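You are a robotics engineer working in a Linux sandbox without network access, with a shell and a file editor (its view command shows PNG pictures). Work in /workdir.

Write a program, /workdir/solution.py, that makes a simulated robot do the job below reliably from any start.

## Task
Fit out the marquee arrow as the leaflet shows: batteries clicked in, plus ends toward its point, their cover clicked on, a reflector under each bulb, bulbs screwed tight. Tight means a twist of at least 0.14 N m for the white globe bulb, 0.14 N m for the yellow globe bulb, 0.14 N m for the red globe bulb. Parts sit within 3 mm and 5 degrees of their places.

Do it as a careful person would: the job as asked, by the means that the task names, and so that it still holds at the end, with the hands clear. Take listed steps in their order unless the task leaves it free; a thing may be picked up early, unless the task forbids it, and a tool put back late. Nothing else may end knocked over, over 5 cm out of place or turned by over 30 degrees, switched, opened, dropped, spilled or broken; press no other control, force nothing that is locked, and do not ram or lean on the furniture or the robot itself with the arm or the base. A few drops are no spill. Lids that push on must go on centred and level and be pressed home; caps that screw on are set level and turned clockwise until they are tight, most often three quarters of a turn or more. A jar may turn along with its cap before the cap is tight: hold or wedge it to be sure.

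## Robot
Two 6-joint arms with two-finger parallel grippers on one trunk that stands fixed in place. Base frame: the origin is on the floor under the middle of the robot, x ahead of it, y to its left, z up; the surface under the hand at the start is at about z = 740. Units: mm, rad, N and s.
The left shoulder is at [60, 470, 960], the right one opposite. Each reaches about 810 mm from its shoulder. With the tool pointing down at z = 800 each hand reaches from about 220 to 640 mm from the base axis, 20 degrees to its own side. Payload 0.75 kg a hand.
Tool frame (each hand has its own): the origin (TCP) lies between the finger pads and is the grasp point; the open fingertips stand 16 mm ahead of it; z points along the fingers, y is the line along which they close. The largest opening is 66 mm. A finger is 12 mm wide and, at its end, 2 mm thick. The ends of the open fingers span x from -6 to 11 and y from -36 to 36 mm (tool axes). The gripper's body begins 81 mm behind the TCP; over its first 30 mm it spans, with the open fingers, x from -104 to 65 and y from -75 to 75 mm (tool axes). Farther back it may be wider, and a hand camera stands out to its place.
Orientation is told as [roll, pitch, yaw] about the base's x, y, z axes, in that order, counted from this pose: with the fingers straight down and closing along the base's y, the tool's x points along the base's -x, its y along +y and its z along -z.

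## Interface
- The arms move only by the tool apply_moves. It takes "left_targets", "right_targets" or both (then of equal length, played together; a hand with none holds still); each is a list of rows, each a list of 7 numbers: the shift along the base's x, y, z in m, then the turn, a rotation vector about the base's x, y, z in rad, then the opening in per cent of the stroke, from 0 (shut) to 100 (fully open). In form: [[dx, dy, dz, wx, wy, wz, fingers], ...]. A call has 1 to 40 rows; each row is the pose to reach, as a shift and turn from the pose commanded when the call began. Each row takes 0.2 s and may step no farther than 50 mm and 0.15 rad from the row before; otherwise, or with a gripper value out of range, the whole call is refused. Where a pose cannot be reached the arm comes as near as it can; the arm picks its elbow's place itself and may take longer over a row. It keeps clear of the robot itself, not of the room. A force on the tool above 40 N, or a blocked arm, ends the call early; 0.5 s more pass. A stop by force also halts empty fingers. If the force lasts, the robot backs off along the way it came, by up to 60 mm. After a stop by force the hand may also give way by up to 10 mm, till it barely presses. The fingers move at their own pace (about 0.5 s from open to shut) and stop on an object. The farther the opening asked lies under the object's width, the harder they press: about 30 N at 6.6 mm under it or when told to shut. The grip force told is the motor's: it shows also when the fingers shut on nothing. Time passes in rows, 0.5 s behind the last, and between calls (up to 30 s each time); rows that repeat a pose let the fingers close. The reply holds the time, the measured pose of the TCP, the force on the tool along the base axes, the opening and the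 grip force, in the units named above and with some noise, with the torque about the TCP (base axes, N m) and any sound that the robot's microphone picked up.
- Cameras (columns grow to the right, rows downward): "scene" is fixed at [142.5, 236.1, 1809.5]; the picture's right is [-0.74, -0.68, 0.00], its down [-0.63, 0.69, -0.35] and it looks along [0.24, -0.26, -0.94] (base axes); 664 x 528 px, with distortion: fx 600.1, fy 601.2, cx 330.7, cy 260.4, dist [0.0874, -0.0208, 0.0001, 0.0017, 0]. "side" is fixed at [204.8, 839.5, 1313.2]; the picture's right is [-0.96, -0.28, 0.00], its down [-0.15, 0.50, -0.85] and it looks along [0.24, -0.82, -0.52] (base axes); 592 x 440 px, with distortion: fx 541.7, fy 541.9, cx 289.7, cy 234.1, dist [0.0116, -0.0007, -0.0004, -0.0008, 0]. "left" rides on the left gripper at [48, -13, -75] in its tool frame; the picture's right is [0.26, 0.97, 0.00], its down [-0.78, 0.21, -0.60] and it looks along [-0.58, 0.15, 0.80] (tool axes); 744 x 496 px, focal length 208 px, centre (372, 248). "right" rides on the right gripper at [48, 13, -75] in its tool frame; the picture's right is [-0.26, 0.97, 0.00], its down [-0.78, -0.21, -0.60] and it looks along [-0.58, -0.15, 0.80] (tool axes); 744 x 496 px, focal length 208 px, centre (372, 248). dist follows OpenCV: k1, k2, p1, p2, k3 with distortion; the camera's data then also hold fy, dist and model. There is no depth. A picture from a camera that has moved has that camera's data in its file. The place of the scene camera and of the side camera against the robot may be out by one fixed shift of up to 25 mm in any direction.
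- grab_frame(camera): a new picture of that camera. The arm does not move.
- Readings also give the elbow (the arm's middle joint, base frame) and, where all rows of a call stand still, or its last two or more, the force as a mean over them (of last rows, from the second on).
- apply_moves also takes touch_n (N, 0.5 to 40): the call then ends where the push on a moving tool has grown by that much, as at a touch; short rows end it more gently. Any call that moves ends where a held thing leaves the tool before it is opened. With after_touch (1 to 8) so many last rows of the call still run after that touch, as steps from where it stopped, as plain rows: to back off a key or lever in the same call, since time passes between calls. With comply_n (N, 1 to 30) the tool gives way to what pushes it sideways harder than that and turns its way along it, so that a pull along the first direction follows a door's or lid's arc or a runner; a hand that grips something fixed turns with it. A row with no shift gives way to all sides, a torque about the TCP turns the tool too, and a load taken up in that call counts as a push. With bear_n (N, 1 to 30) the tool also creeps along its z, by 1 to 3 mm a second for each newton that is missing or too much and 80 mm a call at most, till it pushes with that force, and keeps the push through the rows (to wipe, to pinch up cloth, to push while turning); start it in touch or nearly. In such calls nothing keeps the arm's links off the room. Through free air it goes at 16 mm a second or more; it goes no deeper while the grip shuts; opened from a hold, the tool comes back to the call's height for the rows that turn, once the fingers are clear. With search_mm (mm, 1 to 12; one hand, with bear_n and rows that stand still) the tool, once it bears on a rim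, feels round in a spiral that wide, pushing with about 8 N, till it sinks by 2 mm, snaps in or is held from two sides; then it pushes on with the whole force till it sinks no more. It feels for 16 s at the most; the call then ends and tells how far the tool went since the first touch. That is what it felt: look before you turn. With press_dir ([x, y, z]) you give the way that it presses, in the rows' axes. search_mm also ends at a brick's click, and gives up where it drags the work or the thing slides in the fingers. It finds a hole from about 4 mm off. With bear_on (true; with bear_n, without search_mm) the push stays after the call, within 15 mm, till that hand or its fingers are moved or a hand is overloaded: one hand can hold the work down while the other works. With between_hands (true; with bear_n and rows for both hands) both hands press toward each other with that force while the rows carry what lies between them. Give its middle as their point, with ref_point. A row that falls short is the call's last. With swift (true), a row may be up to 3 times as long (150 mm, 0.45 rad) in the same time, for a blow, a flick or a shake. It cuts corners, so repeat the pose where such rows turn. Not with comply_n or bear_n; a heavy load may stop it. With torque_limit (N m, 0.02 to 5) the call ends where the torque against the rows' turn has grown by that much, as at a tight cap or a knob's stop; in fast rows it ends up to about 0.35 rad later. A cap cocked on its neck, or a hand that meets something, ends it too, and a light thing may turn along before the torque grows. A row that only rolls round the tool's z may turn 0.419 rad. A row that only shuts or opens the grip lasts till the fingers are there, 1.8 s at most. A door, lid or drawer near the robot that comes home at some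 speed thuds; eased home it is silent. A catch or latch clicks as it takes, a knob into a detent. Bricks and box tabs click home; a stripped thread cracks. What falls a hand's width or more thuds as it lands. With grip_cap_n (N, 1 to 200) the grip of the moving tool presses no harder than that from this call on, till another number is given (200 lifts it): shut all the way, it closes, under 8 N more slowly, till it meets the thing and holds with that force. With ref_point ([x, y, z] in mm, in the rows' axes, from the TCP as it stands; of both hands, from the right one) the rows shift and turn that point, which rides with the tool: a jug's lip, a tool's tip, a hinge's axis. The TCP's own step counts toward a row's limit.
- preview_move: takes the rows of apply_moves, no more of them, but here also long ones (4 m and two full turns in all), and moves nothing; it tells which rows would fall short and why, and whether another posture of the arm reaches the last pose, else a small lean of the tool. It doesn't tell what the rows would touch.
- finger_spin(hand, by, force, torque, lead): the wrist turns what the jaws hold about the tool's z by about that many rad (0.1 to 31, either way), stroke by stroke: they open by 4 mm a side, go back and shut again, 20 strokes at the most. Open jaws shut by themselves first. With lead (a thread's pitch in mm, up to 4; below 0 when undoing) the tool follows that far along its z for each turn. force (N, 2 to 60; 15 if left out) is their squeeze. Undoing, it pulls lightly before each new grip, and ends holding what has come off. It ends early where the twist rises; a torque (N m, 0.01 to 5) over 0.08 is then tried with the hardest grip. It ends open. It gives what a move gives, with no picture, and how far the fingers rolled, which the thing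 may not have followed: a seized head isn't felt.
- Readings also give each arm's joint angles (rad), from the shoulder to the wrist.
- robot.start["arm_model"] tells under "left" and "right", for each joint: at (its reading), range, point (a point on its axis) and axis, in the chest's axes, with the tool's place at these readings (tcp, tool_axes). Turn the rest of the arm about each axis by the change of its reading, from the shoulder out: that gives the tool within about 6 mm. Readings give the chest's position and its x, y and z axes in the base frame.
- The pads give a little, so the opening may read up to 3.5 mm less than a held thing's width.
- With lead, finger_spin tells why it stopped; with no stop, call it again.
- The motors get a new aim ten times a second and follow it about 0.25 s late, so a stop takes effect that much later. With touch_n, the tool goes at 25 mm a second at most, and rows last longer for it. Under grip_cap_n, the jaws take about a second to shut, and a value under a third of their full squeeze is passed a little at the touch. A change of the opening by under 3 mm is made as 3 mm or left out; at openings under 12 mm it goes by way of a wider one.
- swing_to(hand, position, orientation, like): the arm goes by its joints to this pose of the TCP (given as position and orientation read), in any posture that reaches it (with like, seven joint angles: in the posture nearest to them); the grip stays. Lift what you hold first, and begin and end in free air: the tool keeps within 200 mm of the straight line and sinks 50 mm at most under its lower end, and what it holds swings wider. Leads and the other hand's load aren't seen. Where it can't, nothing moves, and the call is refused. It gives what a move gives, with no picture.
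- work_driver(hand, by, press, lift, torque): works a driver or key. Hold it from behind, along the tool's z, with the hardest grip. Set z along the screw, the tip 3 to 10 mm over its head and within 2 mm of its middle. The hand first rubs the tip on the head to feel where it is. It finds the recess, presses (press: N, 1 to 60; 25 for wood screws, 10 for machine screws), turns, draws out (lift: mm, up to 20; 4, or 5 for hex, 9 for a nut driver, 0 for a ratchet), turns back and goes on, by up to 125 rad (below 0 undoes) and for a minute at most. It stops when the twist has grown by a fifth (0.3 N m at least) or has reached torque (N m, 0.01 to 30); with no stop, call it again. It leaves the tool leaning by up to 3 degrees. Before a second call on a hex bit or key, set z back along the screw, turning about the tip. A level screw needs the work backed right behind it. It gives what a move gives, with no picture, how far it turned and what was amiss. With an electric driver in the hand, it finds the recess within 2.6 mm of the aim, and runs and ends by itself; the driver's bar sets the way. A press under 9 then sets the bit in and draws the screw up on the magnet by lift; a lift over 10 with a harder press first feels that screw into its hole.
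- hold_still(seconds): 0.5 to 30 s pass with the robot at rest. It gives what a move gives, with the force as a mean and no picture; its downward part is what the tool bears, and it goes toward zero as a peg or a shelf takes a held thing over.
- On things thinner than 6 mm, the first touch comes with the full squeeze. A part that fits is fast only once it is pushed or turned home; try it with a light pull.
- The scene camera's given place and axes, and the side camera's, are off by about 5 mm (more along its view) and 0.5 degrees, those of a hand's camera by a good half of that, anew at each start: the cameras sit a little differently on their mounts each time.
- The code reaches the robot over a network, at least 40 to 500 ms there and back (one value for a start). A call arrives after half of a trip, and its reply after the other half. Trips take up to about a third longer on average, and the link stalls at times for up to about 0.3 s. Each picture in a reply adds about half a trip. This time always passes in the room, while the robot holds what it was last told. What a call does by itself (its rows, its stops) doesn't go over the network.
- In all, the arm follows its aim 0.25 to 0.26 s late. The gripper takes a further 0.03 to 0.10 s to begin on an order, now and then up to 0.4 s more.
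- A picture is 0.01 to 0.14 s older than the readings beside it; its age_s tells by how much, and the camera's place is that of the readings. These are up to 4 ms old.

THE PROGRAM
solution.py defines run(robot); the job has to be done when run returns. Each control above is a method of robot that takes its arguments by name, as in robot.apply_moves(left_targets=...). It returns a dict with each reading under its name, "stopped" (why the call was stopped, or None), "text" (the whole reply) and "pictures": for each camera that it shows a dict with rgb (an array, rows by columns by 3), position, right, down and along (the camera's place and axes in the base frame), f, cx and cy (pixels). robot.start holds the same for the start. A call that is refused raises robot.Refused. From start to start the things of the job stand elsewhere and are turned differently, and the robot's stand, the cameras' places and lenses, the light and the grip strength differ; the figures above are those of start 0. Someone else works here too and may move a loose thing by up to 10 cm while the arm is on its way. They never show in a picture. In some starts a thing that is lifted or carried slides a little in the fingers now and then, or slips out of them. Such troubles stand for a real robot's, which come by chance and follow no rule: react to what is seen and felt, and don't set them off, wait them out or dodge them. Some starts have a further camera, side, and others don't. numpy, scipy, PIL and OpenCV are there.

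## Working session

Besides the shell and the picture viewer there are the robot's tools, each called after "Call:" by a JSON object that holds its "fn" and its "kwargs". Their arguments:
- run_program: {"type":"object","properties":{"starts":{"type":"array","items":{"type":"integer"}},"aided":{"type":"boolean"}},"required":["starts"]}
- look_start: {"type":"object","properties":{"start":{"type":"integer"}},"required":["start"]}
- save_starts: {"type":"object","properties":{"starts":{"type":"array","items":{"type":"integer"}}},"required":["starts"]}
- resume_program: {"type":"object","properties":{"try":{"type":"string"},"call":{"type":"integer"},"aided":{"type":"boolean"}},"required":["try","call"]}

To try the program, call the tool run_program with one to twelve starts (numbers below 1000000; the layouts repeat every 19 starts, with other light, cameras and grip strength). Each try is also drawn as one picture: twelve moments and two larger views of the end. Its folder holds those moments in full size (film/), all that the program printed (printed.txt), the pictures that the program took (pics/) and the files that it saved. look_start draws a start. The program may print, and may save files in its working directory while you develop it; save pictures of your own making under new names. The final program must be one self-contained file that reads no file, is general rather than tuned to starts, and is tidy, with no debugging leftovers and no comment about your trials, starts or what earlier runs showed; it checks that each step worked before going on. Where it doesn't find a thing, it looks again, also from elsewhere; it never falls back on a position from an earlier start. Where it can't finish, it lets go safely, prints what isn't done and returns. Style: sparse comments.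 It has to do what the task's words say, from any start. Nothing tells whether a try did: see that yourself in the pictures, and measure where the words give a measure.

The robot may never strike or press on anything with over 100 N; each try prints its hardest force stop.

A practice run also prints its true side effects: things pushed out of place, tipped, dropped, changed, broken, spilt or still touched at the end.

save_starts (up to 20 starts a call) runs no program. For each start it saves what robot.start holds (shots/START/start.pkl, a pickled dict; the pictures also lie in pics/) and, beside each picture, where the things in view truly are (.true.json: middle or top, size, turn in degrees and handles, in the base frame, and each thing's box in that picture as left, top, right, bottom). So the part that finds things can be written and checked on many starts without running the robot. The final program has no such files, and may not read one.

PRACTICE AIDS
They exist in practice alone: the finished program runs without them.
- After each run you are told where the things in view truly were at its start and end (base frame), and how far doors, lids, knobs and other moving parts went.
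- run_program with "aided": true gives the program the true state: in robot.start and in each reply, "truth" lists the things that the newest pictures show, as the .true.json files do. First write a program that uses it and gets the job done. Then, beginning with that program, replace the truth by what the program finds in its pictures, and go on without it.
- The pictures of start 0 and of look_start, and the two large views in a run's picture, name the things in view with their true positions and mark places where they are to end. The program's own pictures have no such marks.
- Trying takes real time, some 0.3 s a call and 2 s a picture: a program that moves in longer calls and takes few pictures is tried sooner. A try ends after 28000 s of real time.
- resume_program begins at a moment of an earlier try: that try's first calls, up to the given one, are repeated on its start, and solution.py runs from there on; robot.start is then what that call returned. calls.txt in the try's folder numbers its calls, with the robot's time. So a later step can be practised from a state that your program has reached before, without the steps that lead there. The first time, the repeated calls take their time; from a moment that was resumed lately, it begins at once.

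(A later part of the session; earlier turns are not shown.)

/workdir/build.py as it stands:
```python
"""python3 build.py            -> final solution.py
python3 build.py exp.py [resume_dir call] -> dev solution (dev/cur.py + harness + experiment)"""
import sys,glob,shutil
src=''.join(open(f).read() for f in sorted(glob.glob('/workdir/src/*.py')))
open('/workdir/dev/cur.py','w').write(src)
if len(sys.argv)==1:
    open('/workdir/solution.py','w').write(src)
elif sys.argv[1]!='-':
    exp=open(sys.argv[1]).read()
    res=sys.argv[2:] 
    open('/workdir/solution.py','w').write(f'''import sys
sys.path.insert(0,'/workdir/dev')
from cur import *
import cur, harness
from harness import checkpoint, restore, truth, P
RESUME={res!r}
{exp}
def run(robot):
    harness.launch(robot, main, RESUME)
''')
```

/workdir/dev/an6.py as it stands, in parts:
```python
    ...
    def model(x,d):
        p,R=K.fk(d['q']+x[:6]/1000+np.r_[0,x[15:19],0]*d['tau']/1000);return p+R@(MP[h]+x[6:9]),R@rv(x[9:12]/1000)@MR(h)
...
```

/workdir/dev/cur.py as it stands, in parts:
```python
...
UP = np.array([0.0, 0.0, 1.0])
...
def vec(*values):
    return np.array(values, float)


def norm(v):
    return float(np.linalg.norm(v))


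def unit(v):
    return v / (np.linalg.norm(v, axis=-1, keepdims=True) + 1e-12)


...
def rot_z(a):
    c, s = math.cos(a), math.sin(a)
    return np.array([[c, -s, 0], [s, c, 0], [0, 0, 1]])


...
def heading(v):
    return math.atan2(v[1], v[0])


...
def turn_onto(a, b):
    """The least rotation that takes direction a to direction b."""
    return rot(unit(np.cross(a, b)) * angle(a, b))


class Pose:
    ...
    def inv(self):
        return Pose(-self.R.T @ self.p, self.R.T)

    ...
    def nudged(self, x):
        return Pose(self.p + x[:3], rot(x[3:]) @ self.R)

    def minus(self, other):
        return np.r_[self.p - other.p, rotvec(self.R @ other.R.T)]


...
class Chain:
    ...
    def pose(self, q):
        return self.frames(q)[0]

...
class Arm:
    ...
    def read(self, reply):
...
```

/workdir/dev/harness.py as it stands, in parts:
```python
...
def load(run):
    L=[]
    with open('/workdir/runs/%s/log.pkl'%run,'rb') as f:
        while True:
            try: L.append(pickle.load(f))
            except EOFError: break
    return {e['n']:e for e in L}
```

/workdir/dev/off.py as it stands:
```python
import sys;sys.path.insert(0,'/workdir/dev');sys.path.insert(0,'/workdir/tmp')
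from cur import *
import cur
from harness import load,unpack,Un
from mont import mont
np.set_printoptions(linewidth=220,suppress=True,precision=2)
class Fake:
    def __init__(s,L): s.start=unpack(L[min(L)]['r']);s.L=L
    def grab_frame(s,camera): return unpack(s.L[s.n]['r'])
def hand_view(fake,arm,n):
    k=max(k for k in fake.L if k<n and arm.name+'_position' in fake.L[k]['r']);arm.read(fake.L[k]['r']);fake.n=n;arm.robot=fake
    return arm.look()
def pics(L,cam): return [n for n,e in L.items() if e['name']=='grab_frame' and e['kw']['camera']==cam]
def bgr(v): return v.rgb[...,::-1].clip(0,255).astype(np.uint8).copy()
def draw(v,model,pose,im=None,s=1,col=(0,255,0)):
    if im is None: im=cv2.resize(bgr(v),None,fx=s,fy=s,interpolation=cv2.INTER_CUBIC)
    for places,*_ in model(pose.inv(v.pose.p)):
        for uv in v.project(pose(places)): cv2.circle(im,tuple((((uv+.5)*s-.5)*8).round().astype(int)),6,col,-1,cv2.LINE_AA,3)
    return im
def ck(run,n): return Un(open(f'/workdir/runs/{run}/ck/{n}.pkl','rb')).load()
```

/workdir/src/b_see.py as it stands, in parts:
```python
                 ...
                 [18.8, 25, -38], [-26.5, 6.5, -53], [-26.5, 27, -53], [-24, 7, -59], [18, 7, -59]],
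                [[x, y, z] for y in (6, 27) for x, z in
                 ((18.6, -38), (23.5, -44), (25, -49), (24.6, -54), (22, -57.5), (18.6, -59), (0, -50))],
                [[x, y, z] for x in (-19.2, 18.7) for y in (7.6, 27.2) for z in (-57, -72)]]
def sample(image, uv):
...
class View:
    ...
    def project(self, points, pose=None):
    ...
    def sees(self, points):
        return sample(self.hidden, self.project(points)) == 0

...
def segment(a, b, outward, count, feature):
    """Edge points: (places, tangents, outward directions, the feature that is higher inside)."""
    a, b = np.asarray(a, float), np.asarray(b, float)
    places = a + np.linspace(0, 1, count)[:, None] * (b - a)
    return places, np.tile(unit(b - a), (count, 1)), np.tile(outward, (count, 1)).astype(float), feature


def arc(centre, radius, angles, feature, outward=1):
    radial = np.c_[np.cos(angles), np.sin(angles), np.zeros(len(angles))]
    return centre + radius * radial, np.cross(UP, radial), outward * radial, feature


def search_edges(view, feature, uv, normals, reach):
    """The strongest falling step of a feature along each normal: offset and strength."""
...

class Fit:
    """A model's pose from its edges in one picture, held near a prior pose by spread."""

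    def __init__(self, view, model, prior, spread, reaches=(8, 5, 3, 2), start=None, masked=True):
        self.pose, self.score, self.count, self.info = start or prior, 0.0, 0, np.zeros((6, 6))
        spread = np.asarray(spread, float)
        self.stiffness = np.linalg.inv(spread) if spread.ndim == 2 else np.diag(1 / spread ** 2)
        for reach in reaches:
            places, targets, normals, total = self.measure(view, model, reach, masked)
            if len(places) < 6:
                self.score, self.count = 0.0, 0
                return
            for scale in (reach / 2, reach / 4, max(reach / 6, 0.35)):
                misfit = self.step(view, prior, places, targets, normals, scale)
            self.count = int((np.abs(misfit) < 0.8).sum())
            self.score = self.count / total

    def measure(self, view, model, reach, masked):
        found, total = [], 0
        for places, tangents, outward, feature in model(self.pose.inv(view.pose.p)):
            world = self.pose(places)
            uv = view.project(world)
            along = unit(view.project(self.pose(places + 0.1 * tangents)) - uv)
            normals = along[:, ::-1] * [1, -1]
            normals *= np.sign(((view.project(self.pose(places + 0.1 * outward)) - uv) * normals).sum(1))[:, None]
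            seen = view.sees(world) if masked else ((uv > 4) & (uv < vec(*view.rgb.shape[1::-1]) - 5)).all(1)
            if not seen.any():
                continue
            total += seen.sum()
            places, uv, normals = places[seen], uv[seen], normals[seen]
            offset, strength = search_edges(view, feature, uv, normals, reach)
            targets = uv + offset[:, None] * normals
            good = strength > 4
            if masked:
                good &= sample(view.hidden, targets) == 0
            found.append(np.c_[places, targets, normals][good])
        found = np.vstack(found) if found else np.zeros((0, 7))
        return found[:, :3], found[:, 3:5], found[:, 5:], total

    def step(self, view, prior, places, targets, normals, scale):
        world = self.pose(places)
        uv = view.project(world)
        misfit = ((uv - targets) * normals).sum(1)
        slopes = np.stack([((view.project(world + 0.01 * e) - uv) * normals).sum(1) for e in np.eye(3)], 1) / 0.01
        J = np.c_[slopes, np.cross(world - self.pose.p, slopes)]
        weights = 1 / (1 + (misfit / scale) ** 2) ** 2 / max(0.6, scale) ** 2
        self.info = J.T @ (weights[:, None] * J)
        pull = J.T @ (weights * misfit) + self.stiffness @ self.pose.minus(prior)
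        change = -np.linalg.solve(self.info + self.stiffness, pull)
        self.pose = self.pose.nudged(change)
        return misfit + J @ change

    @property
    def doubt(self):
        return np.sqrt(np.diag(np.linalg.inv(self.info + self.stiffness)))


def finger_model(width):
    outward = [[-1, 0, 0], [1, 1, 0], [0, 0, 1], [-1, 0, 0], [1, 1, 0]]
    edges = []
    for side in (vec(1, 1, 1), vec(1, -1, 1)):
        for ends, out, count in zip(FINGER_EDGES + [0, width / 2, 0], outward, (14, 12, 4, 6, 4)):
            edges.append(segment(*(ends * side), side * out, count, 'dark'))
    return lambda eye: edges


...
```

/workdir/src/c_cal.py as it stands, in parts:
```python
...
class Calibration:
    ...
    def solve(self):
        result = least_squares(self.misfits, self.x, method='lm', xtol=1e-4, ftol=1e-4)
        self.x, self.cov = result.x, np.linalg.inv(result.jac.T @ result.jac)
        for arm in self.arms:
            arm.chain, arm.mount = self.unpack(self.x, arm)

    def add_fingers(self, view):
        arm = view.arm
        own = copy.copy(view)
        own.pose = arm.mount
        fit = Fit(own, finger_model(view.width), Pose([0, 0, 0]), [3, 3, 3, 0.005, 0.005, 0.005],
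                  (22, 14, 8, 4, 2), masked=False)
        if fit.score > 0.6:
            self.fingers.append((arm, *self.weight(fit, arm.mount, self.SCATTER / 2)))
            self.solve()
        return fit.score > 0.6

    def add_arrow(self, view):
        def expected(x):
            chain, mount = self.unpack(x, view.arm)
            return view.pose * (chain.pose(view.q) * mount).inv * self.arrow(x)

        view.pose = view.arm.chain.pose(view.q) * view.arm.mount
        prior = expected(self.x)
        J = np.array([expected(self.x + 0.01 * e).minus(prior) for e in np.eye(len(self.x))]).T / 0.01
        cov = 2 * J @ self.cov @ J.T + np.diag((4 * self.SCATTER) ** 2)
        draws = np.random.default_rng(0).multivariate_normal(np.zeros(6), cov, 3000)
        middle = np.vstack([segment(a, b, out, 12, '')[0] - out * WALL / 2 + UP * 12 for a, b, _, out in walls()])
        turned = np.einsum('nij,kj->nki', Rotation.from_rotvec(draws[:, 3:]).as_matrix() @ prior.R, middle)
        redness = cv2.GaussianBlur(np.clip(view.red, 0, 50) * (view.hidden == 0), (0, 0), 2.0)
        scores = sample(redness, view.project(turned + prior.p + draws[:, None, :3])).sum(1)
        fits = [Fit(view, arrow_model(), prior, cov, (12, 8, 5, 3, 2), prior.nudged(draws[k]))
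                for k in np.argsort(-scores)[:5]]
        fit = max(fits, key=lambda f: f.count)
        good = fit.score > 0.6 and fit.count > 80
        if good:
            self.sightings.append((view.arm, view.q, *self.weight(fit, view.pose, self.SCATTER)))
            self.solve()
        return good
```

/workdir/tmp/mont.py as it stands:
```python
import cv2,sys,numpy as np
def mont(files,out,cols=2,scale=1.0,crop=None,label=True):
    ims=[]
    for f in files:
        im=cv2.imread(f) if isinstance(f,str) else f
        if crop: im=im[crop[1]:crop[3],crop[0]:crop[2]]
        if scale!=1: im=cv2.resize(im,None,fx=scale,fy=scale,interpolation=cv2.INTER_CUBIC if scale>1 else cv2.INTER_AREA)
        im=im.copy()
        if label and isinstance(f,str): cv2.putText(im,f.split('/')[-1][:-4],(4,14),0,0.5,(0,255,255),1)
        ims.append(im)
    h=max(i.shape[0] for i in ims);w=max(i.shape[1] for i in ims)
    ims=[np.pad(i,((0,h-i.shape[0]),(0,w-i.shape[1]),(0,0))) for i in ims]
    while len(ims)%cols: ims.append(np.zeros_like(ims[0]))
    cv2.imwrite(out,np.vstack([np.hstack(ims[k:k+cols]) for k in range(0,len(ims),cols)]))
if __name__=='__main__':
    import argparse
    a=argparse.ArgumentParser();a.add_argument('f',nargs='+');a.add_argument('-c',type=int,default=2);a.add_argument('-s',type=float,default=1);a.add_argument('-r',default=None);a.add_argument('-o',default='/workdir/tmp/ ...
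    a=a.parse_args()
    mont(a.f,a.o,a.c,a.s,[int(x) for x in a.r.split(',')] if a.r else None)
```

View /workdir/tmp/a.png

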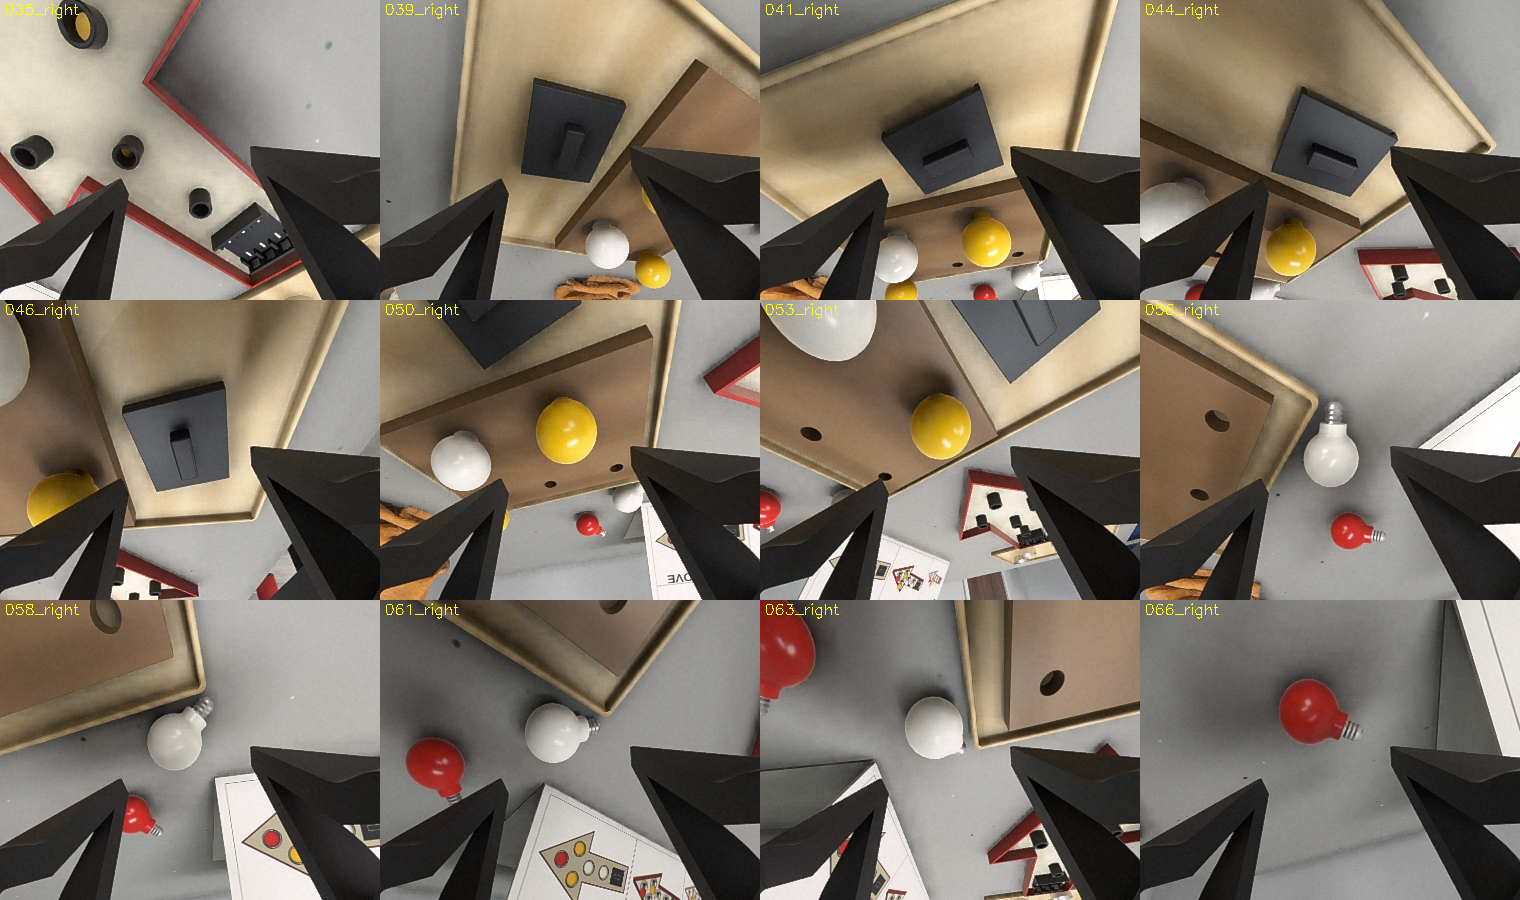

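```bash
cd /workdir/runs/007_start4/pics && python3 /workdir/tmp/mont.py 079_left.png 082_left.png 084_left.png 087_left.png 089_left.png 092_left.png 094_left.png 096_left.png 099_left.png 101_left.png 103_left.png 073_right.png -c 4 -r 270,80,470,260 -s 2
```

```text
(no output)
```

View /workdir/tmp/a.png

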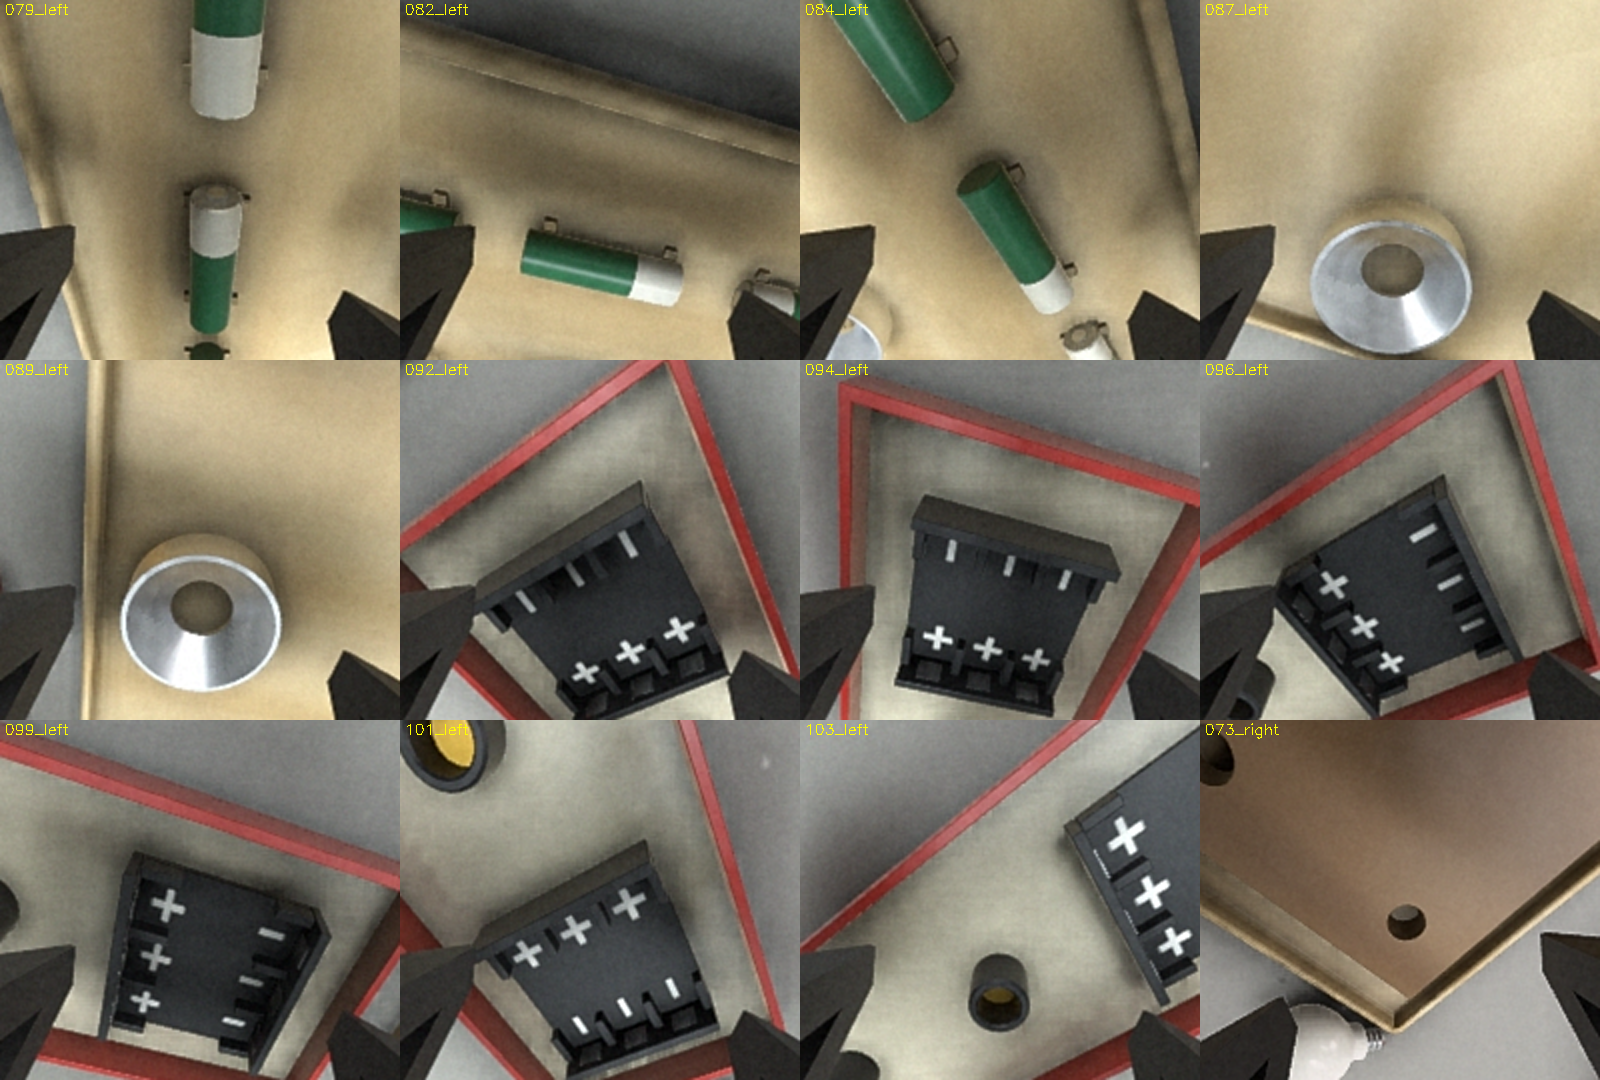

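```bash
cd /workdir && python3 - <<'E'
import re
s=open('src/b_see.py').read()
a=s.index('class Fit:');b=s.index('def finger_model')
s=s[:a]+'''class Fit:
    """A model's pose from its edges in some pictures, held near a prior pose by spread."""

    def __init__(self, views, model, prior, spread, reaches=(8, 5, 3, 2), start=None, masked=True):
        self.pose, self.score, self.count, self.info = start or prior, 0.0, 0, np.zeros((6, 6))
        spread = np.asarray(spread, float)
        self.stiffness = np.linalg.inv(spread) if spread.ndim == 2 else np.diag(1 / spread ** 2)
        for reach in reaches:
            edges = [self.measure(view, model, reach, masked) for view in views]
            self.total = sum(total for _, total in edges)
            found = [(view, points) for view, (points, _) in zip(views, edges) if len(points)]
            if sum(len(points) for _, points in found) < 6:
                self.score, self.count = 0.0, 0
                return
            for scale in (reach / 2, reach / 4, max(reach / 6, 0.35)):
                misfit = self.step(found, prior, scale)
            self.count = int((np.abs(misfit) < 0.8).sum())
            self.score = self.count / self.total

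    def measure(self, view, model, reach, masked):
        """Rows of model place, picture place and picture normal; and how many were looked for."""
        found, total = [np.zeros((0, 7))], 0
        for places, tangents, outward, feature in model(self.pose.inv(view.pose.p)):
            world = self.pose(places)
            uv = view.project(world)
            along = unit(view.project(self.pose(places + 0.1 * tangents)) - uv)
            normals = along[:, ::-1] * [1, -1]
            normals *= np.sign(((view.project(self.pose(places + 0.1 * outward)) - uv) * normals).sum(1))[:, None]
            seen = view.sees(world) if masked else ((uv > 4) & (uv < vec(*view.rgb.shape[1::-1]) - 5)).all(1)
            if not seen.any():
                continue
            total += int(seen.sum())
            places, uv, normals = places[seen], uv[seen], normals[seen]
            offset, strength = search_edges(view, feature, uv, normals, reach)
            targets = uv + offset[:, None] * normals
            good = strength > 4
            if masked:
                good &= sample(view.hidden, targets) == 0
            found.append(np.c_[places, targets, normals][good])
        return np.vstack(found), total

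    def step(self, found, prior, scale):
        misfit, J = [], []
        for view, points in found:
            world, targets, normals = self.pose(points[:, :3]), points[:, 3:5], points[:, 5:]
            uv = view.project(world)
            slopes = np.stack([((view.project(world + 0.01 * e) - uv) * normals).sum(1) for e in np.eye(3)], 1) / 0.01
            misfit.append(((uv - targets) * normals).sum(1))
            J.append(np.c_[slopes, np.cross(world - self.pose.p, slopes)])
        misfit, J = np.concatenate(misfit), np.vstack(J)
        weights = 1 / (1 + (misfit / scale) ** 2) ** 2 / max(0.6, scale) ** 2
        self.info = J.T @ (weights[:, None] * J)
        pull = J.T @ (weights * misfit) + self.stiffness @ self.pose.minus(prior)
        change = -np.linalg.solve(self.info + self.stiffness, pull)
        self.pose = self.pose.nudged(change)
        return misfit + J @ change

    @property
    def doubt(self):
        return np.sqrt(np.diag(np.linalg.inv(self.info + self.stiffness)))


'''+s[b:]
s=s.replace('''def arc(centre, radius, angles, feature, outward=1):
    radial = np.c_[np.cos(angles), np.sin(angles), np.zeros(len(angles))]
    return centre + radius * radial, np.cross(UP, radial), outward * radial, feature
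''','''def arc(centre, radius, angles, feature, outward=1.0, upward=0.0):
    radial = np.c_[np.cos(angles), np.sin(angles), np.zeros(len(angles))]
    return centre + radius * radial, np.cross(UP, radial), outward * radial + upward * UP, feature
''')
s=s.replace('''[[x, y, z] for y in (6, 27) for x, z in
                 ((18.6, -38), (23.5, -44), (25, -49), (24.6, -54), (22, -57.5), (18.6, -59), (0, -50))]''','''[[x, y, z] for y in (6, 28) for x, z in
                 ((19, -37), (24.5, -43), (26.5, -49), (26, -54.5), (23, -58.5), (18.6, -60), (0, -50))]''')
open('src/b_see.py','w').write(s)
s=open('src/c_cal.py').read()
s=s.replace('Fit(own,','Fit([own],').replace('Fit(view,','Fit([view],')
open('src/c_cal.py','w').write(s)
E
python3 build.py - && cat > dev/dims.py <<'E'
from off import *
def multi(views,mk,dims,pose,spread,reaches=(14,10,6,4,3,2,2,2),free=None):
    dims=np.array(dims,float);prior=pose
    for reach in reaches:
        f=Fit(views,mk(dims),prior,spread,(reach,),pose);pose=f.pose
        if reach>6: continue
        M=[]
        for v in views:
            eye=pose.inv(v.pose.p);m=[]
            for places,tan,out,feat in mk(dims)(eye):
                uv=v.project(pose(places));al=unit(v.project(pose(places+.1*tan))-uv);n=al[:,::-1]*[1,-1];n*=np.sign(((v.project(pose(places+.1*out))-uv)*n).sum(1))[:,None]
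                o,st=search_edges(v,feat,uv,n,reach);m.append(np.c_[uv+o[:,None]*n,n,(st>4)&v.sees(pose(places))])
            M.append((v,eye,np.vstack(m)))
        def res(x):
            Pp=pose.nudged(x[:6]);r=[]
            for v,eye,m in M:
                pl=np.vstack([e[0] for e in mk(dims+x[6:])(eye)]);r.append(((v.project(Pp(pl))-m[:,:2])*m[:,2:4]).sum(1)*m[:,4])
            return np.r_[np.concatenate(r),Pp.minus(prior)/spread*.3,x[6:]*(.1 if free is None else np.where(free,.1,100))]
        r=least_squares(res,np.zeros(6+len(dims)),loss='cauchy',f_scale=.5);pose=pose.nudged(r.x[:6]);dims=dims+r.x[6:]
    return pose,dims,f.score
def crops(views,model,pose,half=70,s=3):
    out=[]
    for v in views:
        im=draw(v,model,pose,s=s);c=np.clip(v.project(pose.p).round().astype(int),half,[744-half,496-half]);out.append(im[(c[1]-half)*s:(c[1]+half)*s,(c[0]-half)*s:(c[0]+half)*s])
    return out
def sides(eye,r,z0,z1,feat,count):
    f=heading(eye);h=math.acos(min(1,r/norm(eye[:2])));o=[]
    for a in(f-h,f+h):
        d=vec(math.cos(a),math.sin(a),0);o.append(segment(r*d+z0*UP,r*d+z1*UP,d,count,feat))
    return o,f+h*np.linspace(-.75,.75,7)
def ball(eye,r,feat,neck=0.75):
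    d=norm(eye);a=np.linspace(0,2*np.pi,40,endpoint=False);pl,t,o,_=arc(UP*r*r/d,r*math.sqrt(1-r*r/d/d),a,feat);R=turn_onto(UP,eye)
    pl,t,o=pl@R.T,t@R.T,o@R.T;k=(o@-UP)<neck*norm(unit(eye)[:2])
    return pl[k],t[k],o[k],feat
if __name__=='__main__':
    L=load('007_start4');L[27]['r']['arm_model']=None;F=Fake(L);arms,cal=ck('004_start4',27);Lf,R=arms
    V={n:hand_view(F,a,n) for a in arms for n in pics(L,a.name)}
    ims=[]
    def bat(d):
        def m(eye):
            r,zb,zm,zp=d;o,an=sides(eye,r,-22,6,'green',10);o+=sides(eye,r,12,21,'blue',4)[0]
            return o+[arc(UP*zb,r,an,'green',0,1),arc(UP*zm,r,an,'green',0,-1),arc(UP*zp,r,an,'any',0,1)]
        return m
    vs=[V[n] for n in(62,64,66)]
    p,d,s=multi(vs,bat,[7,9,-25,24],Pose([285,320,749],turn_onto(UP,vec(0,1,0))),vec(8,8,4,.05,.05,.05),free=[1,1,0,1]);print('bat',p.p,p.R[:,2],d,s);ims+=crops(vs,bat(d),p)
    def refl(d):
        def m(eye):
            a=np.linspace(0,2*np.pi,36,endpoint=False)
            return [arc(UP*16,d[0],a,'blue'),arc(UP*d[2],d[1],a[::2],'blue',-1)]
        return m
    vs=[V[n] for n in(68,70)]
    p,d,s=multi(vs,refl,[24,10,1],Pose([372,241,742]),vec(8,8,4,.05,.05,.05));print('refl',p.p,p.R[:,2],d,s);ims+=crops(vs,refl(d),p)
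    def bulb(feat):
      def mk(d):
        def m(eye):
            r,rn,zn,rb,zb=d;o=[ball(eye,r,feat)];a,an=sides(eye,rn,-20,-24,feat,3);o+=a;o.append(arc(UP*zn,rn,an,feat,0,-1));a,an=sides(eye,rb,-27,-35,'any',5);o+=a;o.append(arc(UP*zb,rb*.7,an,'any',0,-1))
            return o
        return m
      return mk
    def ax(y,t): y,t=np.radians([y,t]);return vec(np.sin(t)*np.cos(y),np.sin(t)*np.sin(y),np.cos(t))
    for feat,c,a,ns in(('red',vec(635,-331,762),ax(-110,112),(43,45,51,53)),('any',vec(558,-263,755),ax(4,69),(43,45,47))):
        vs=[V[n] for n in ns]
        p,d,s=multi(vs,bulb(feat),[20,9,-25,7,-38],Pose(c+9*a-UP*2,turn_onto(UP,a)),vec(8,8,4,.2,.2,.2));print('bulb',p.p,p.R[:,2],d,s);ims+=crops(vs,bulb(feat)(d),p)
    mont(ims,'/workdir/tmp/a.png',4,.9)
E
./py dev/dims.py
```

```text
bat [290.1  313.87 749.48] [ 0.02  1.   -0.01] [  6.61   8.24 -25.    23.49] 0.5170068027210885
refl [374.47 235.5  742.6 ] [ 0.   -0.01  1.  ] [24.15  9.97  2.99] 0.7037037037037037
bulb [ 631.48 -336.71  756.76] [-0.42 -0.76 -0.49] [ 19.54   8.94 -24.84   4.29 -37.33] 0.5333333333333333
bulb [ 564.62 -269.78  755.84] [ 0.87 -0.13  0.47] [ 20.08   8.9  -25.82   6.86 -39.46] 0.5737704918032787
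```

View /workdir/tmp/a.png

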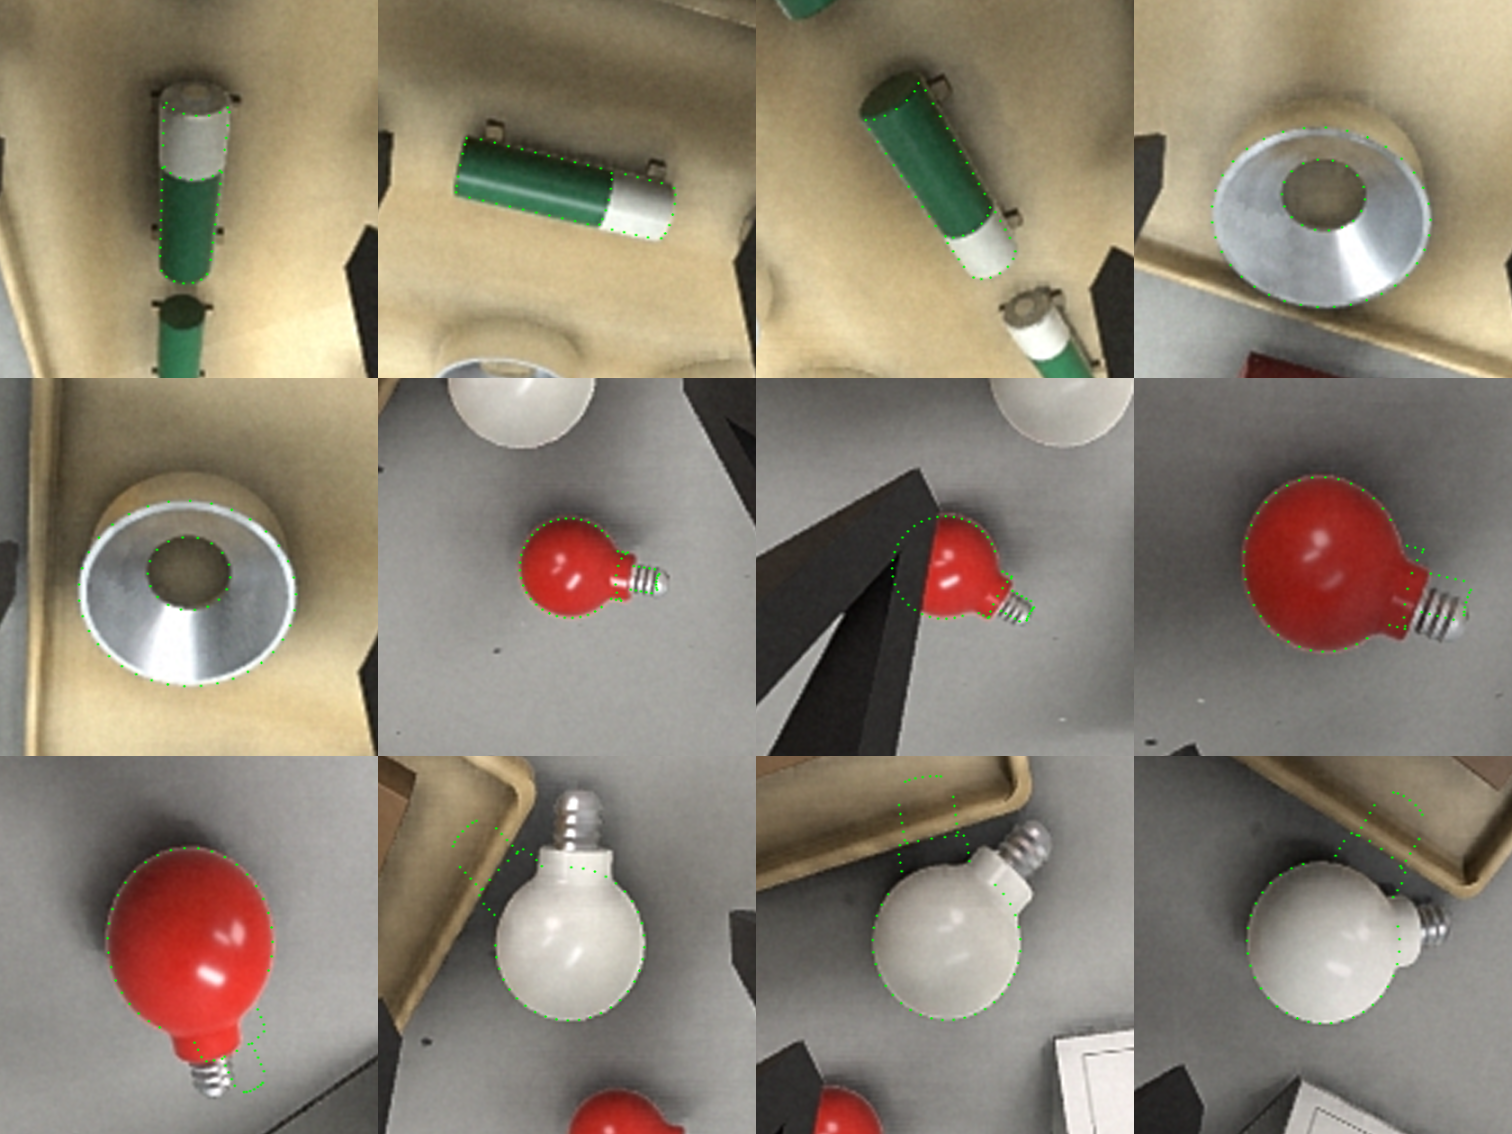

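```bash
cd /workdir && cat > tmp/q.py <<'E'
from dims import *
L=load('007_start4');F=Fake(L);arms,cal=ck('004_start4',27);Lf,R=arms
ims=[]
for n in (30,32,34,36):
    v=hand_view(F,R,n);c=v.project([326,-327,750]).round().astype(int)
    im=(255*(bgr(v)/255.)**0.55).astype(np.uint8)[c[1]-70:c[1]+70,c[0]-75:c[0]+75]
    ims.append(cv2.resize(im,None,fx=4.5,fy=4.5,interpolation=cv2.INTER_CUBIC))
mont(ims,'/workdir/tmp/a.png',2)
E
./py tmp/q.py
```

```text
(no output)
```

View /workdir/tmp/a.png

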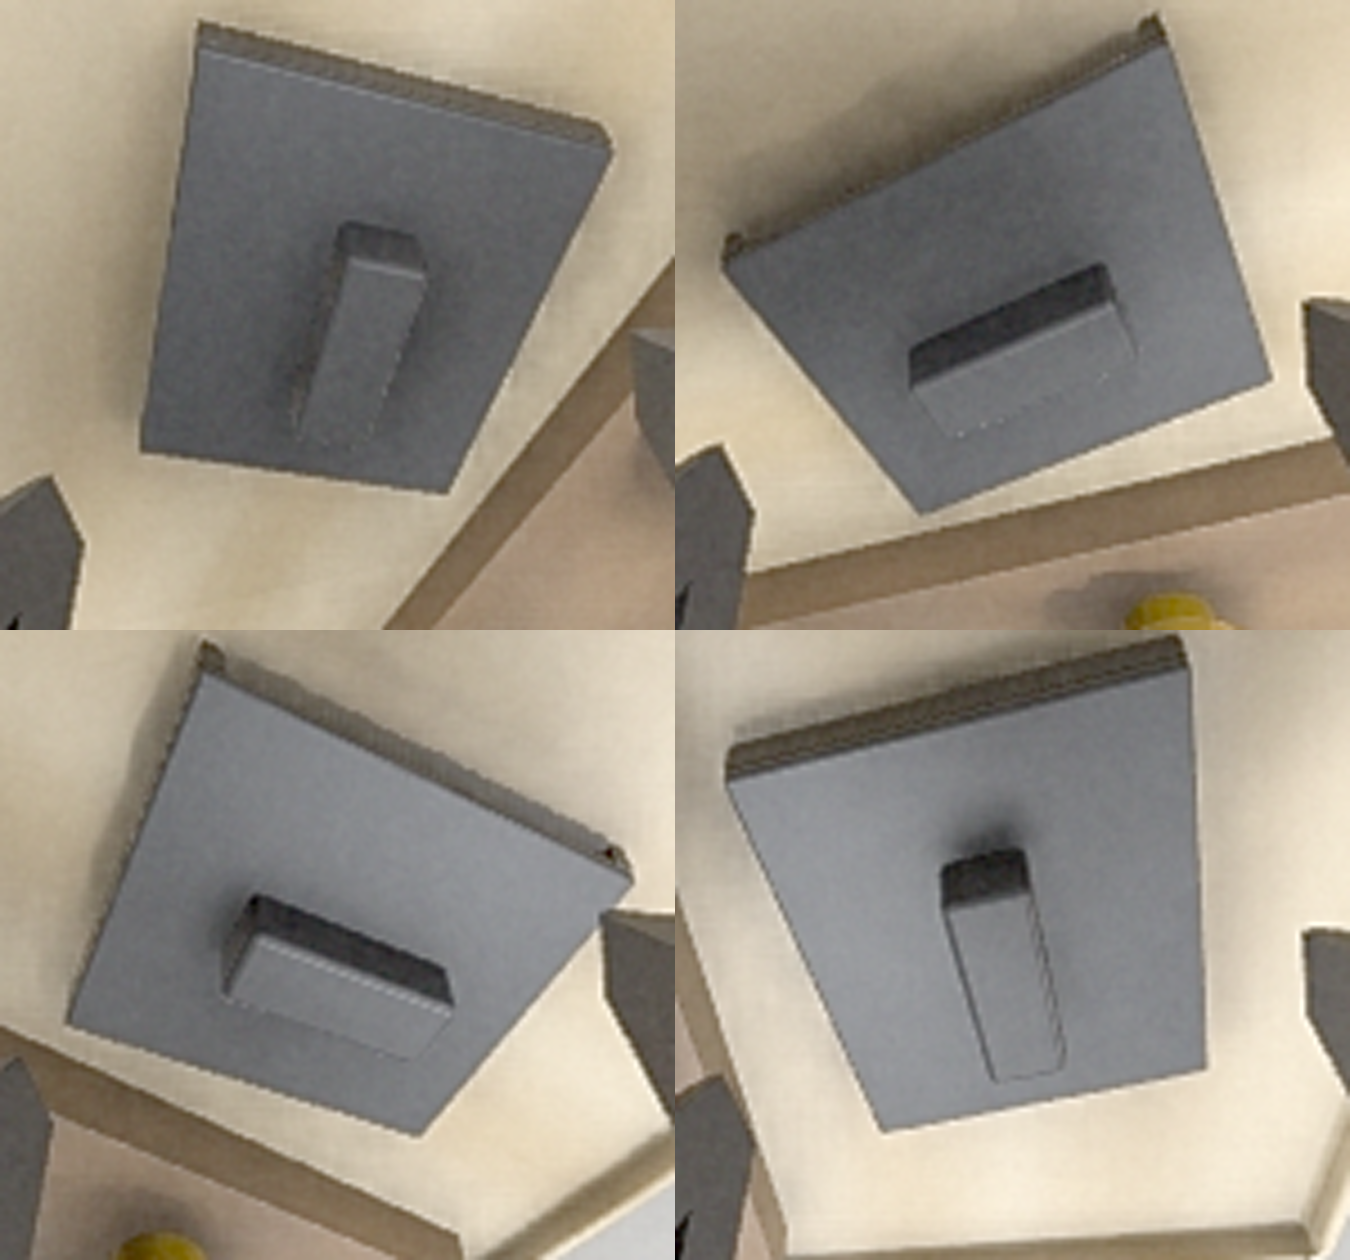

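```bash
cd /workdir && cat > tmp/q.py <<'E'
from dims import *
L=load('007_start4');F=Fake(L);arms,cal=ck('004_start4',27);Lf,R=arms
V={n:hand_view(F,a,n) for a in arms for n in pics(L,a.name)}
ims=[]
def cov(d):
    def m(eye):
        a,b,top,under,ha,hb,ht=d;o=[]
        for s in(1,-1):
            z=0 if s*eye[0]>a else top;o.append(segment([s*a,-b+3,z],[s*a,b-3,z],[s,0,0],14,'dark'))
            z=under if s*eye[1]>b else top;o.append(segment([-a+5,s*b,z],[a-5,s*b,z],[0,s,0],14,'blue'))
            if s*eye[0]>ha+8:o.append(segment([s*ha,-hb+1,ht],[s*ha,hb-1,ht],[s,0,0],4,'bright'))
            if s*eye[1]>hb+8:o.append(segment([-ha+2,s*hb,ht],[ha-2,s*hb,ht],[0,s,0],8,'bright'))
        return o
    return m
vs=[V[n] for n in(30,32,34,36)]
p,d,s=multi(vs,cov,[32.5,28.5,8,5.5,15,5,20],Pose([326,-327,742],rot_z(np.radians(-80))),vec(8,8,4,.01,.01,.05),(8,6,4,3,2,2,2));print('cov',p.p,p.R[:,2],d,s);ims+=crops(vs,cov(d),p)
def bulb(feat):
  def mk(d):
    def m(eye):
        r,rn,zn,rb,zb=d;o=[ball(eye,r,feat)];a,an=sides(eye,rn,-20,-24,feat,3);o+=a;o.append(arc(UP*zn,rn,an,feat,0,-1));a,an=sides(eye,rb,-27,-33,'any',5);o+=a;o.append(arc(UP*zb,3,an[2:5],'any',0,-1))
        return o
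    return m
  return mk
for feat,c,a,ns in(('red',vec(631.5,-336.7,756.8),vec(-.6,-.7,-.38),(43,45,51,53)),('any',vec(564.6,-269.8,756),vec(.6,-.72,.36),(43,45,47))):
    vs=[V[n] for n in ns]
    p,d,s=multi(vs,bulb(feat),[20,9,-25,6.5,-38],Pose(c,turn_onto(UP,a)),vec(8,8,4,.2,.2,.2),(8,6,4,3,2,2,2));print('bulb',p.p,p.R[:,2],d,s);ims+=crops(vs,bulb(feat)(d),p)
mont(ims,'/workdir/tmp/a.png',4,.9)
E
./py tmp/q.py
```

```text
cov [ 327.68 -326.85  741.24] [-0.01  0.    1.  ] [32.41 28.3   8.85  9.27 15.1   5.15 19.58] 0.8358778625954199
bulb [ 631.47 -336.71  756.74] [-0.69 -0.63 -0.36] [ 19.56   8.78 -24.68   5.6  -33.97] 0.7666666666666667
bulb [ 564.71 -269.82  755.77] [ 0.61 -0.73  0.33] [ 20.06  10.77 -23.74   5.12 -37.01] 0.6647058823529411
```

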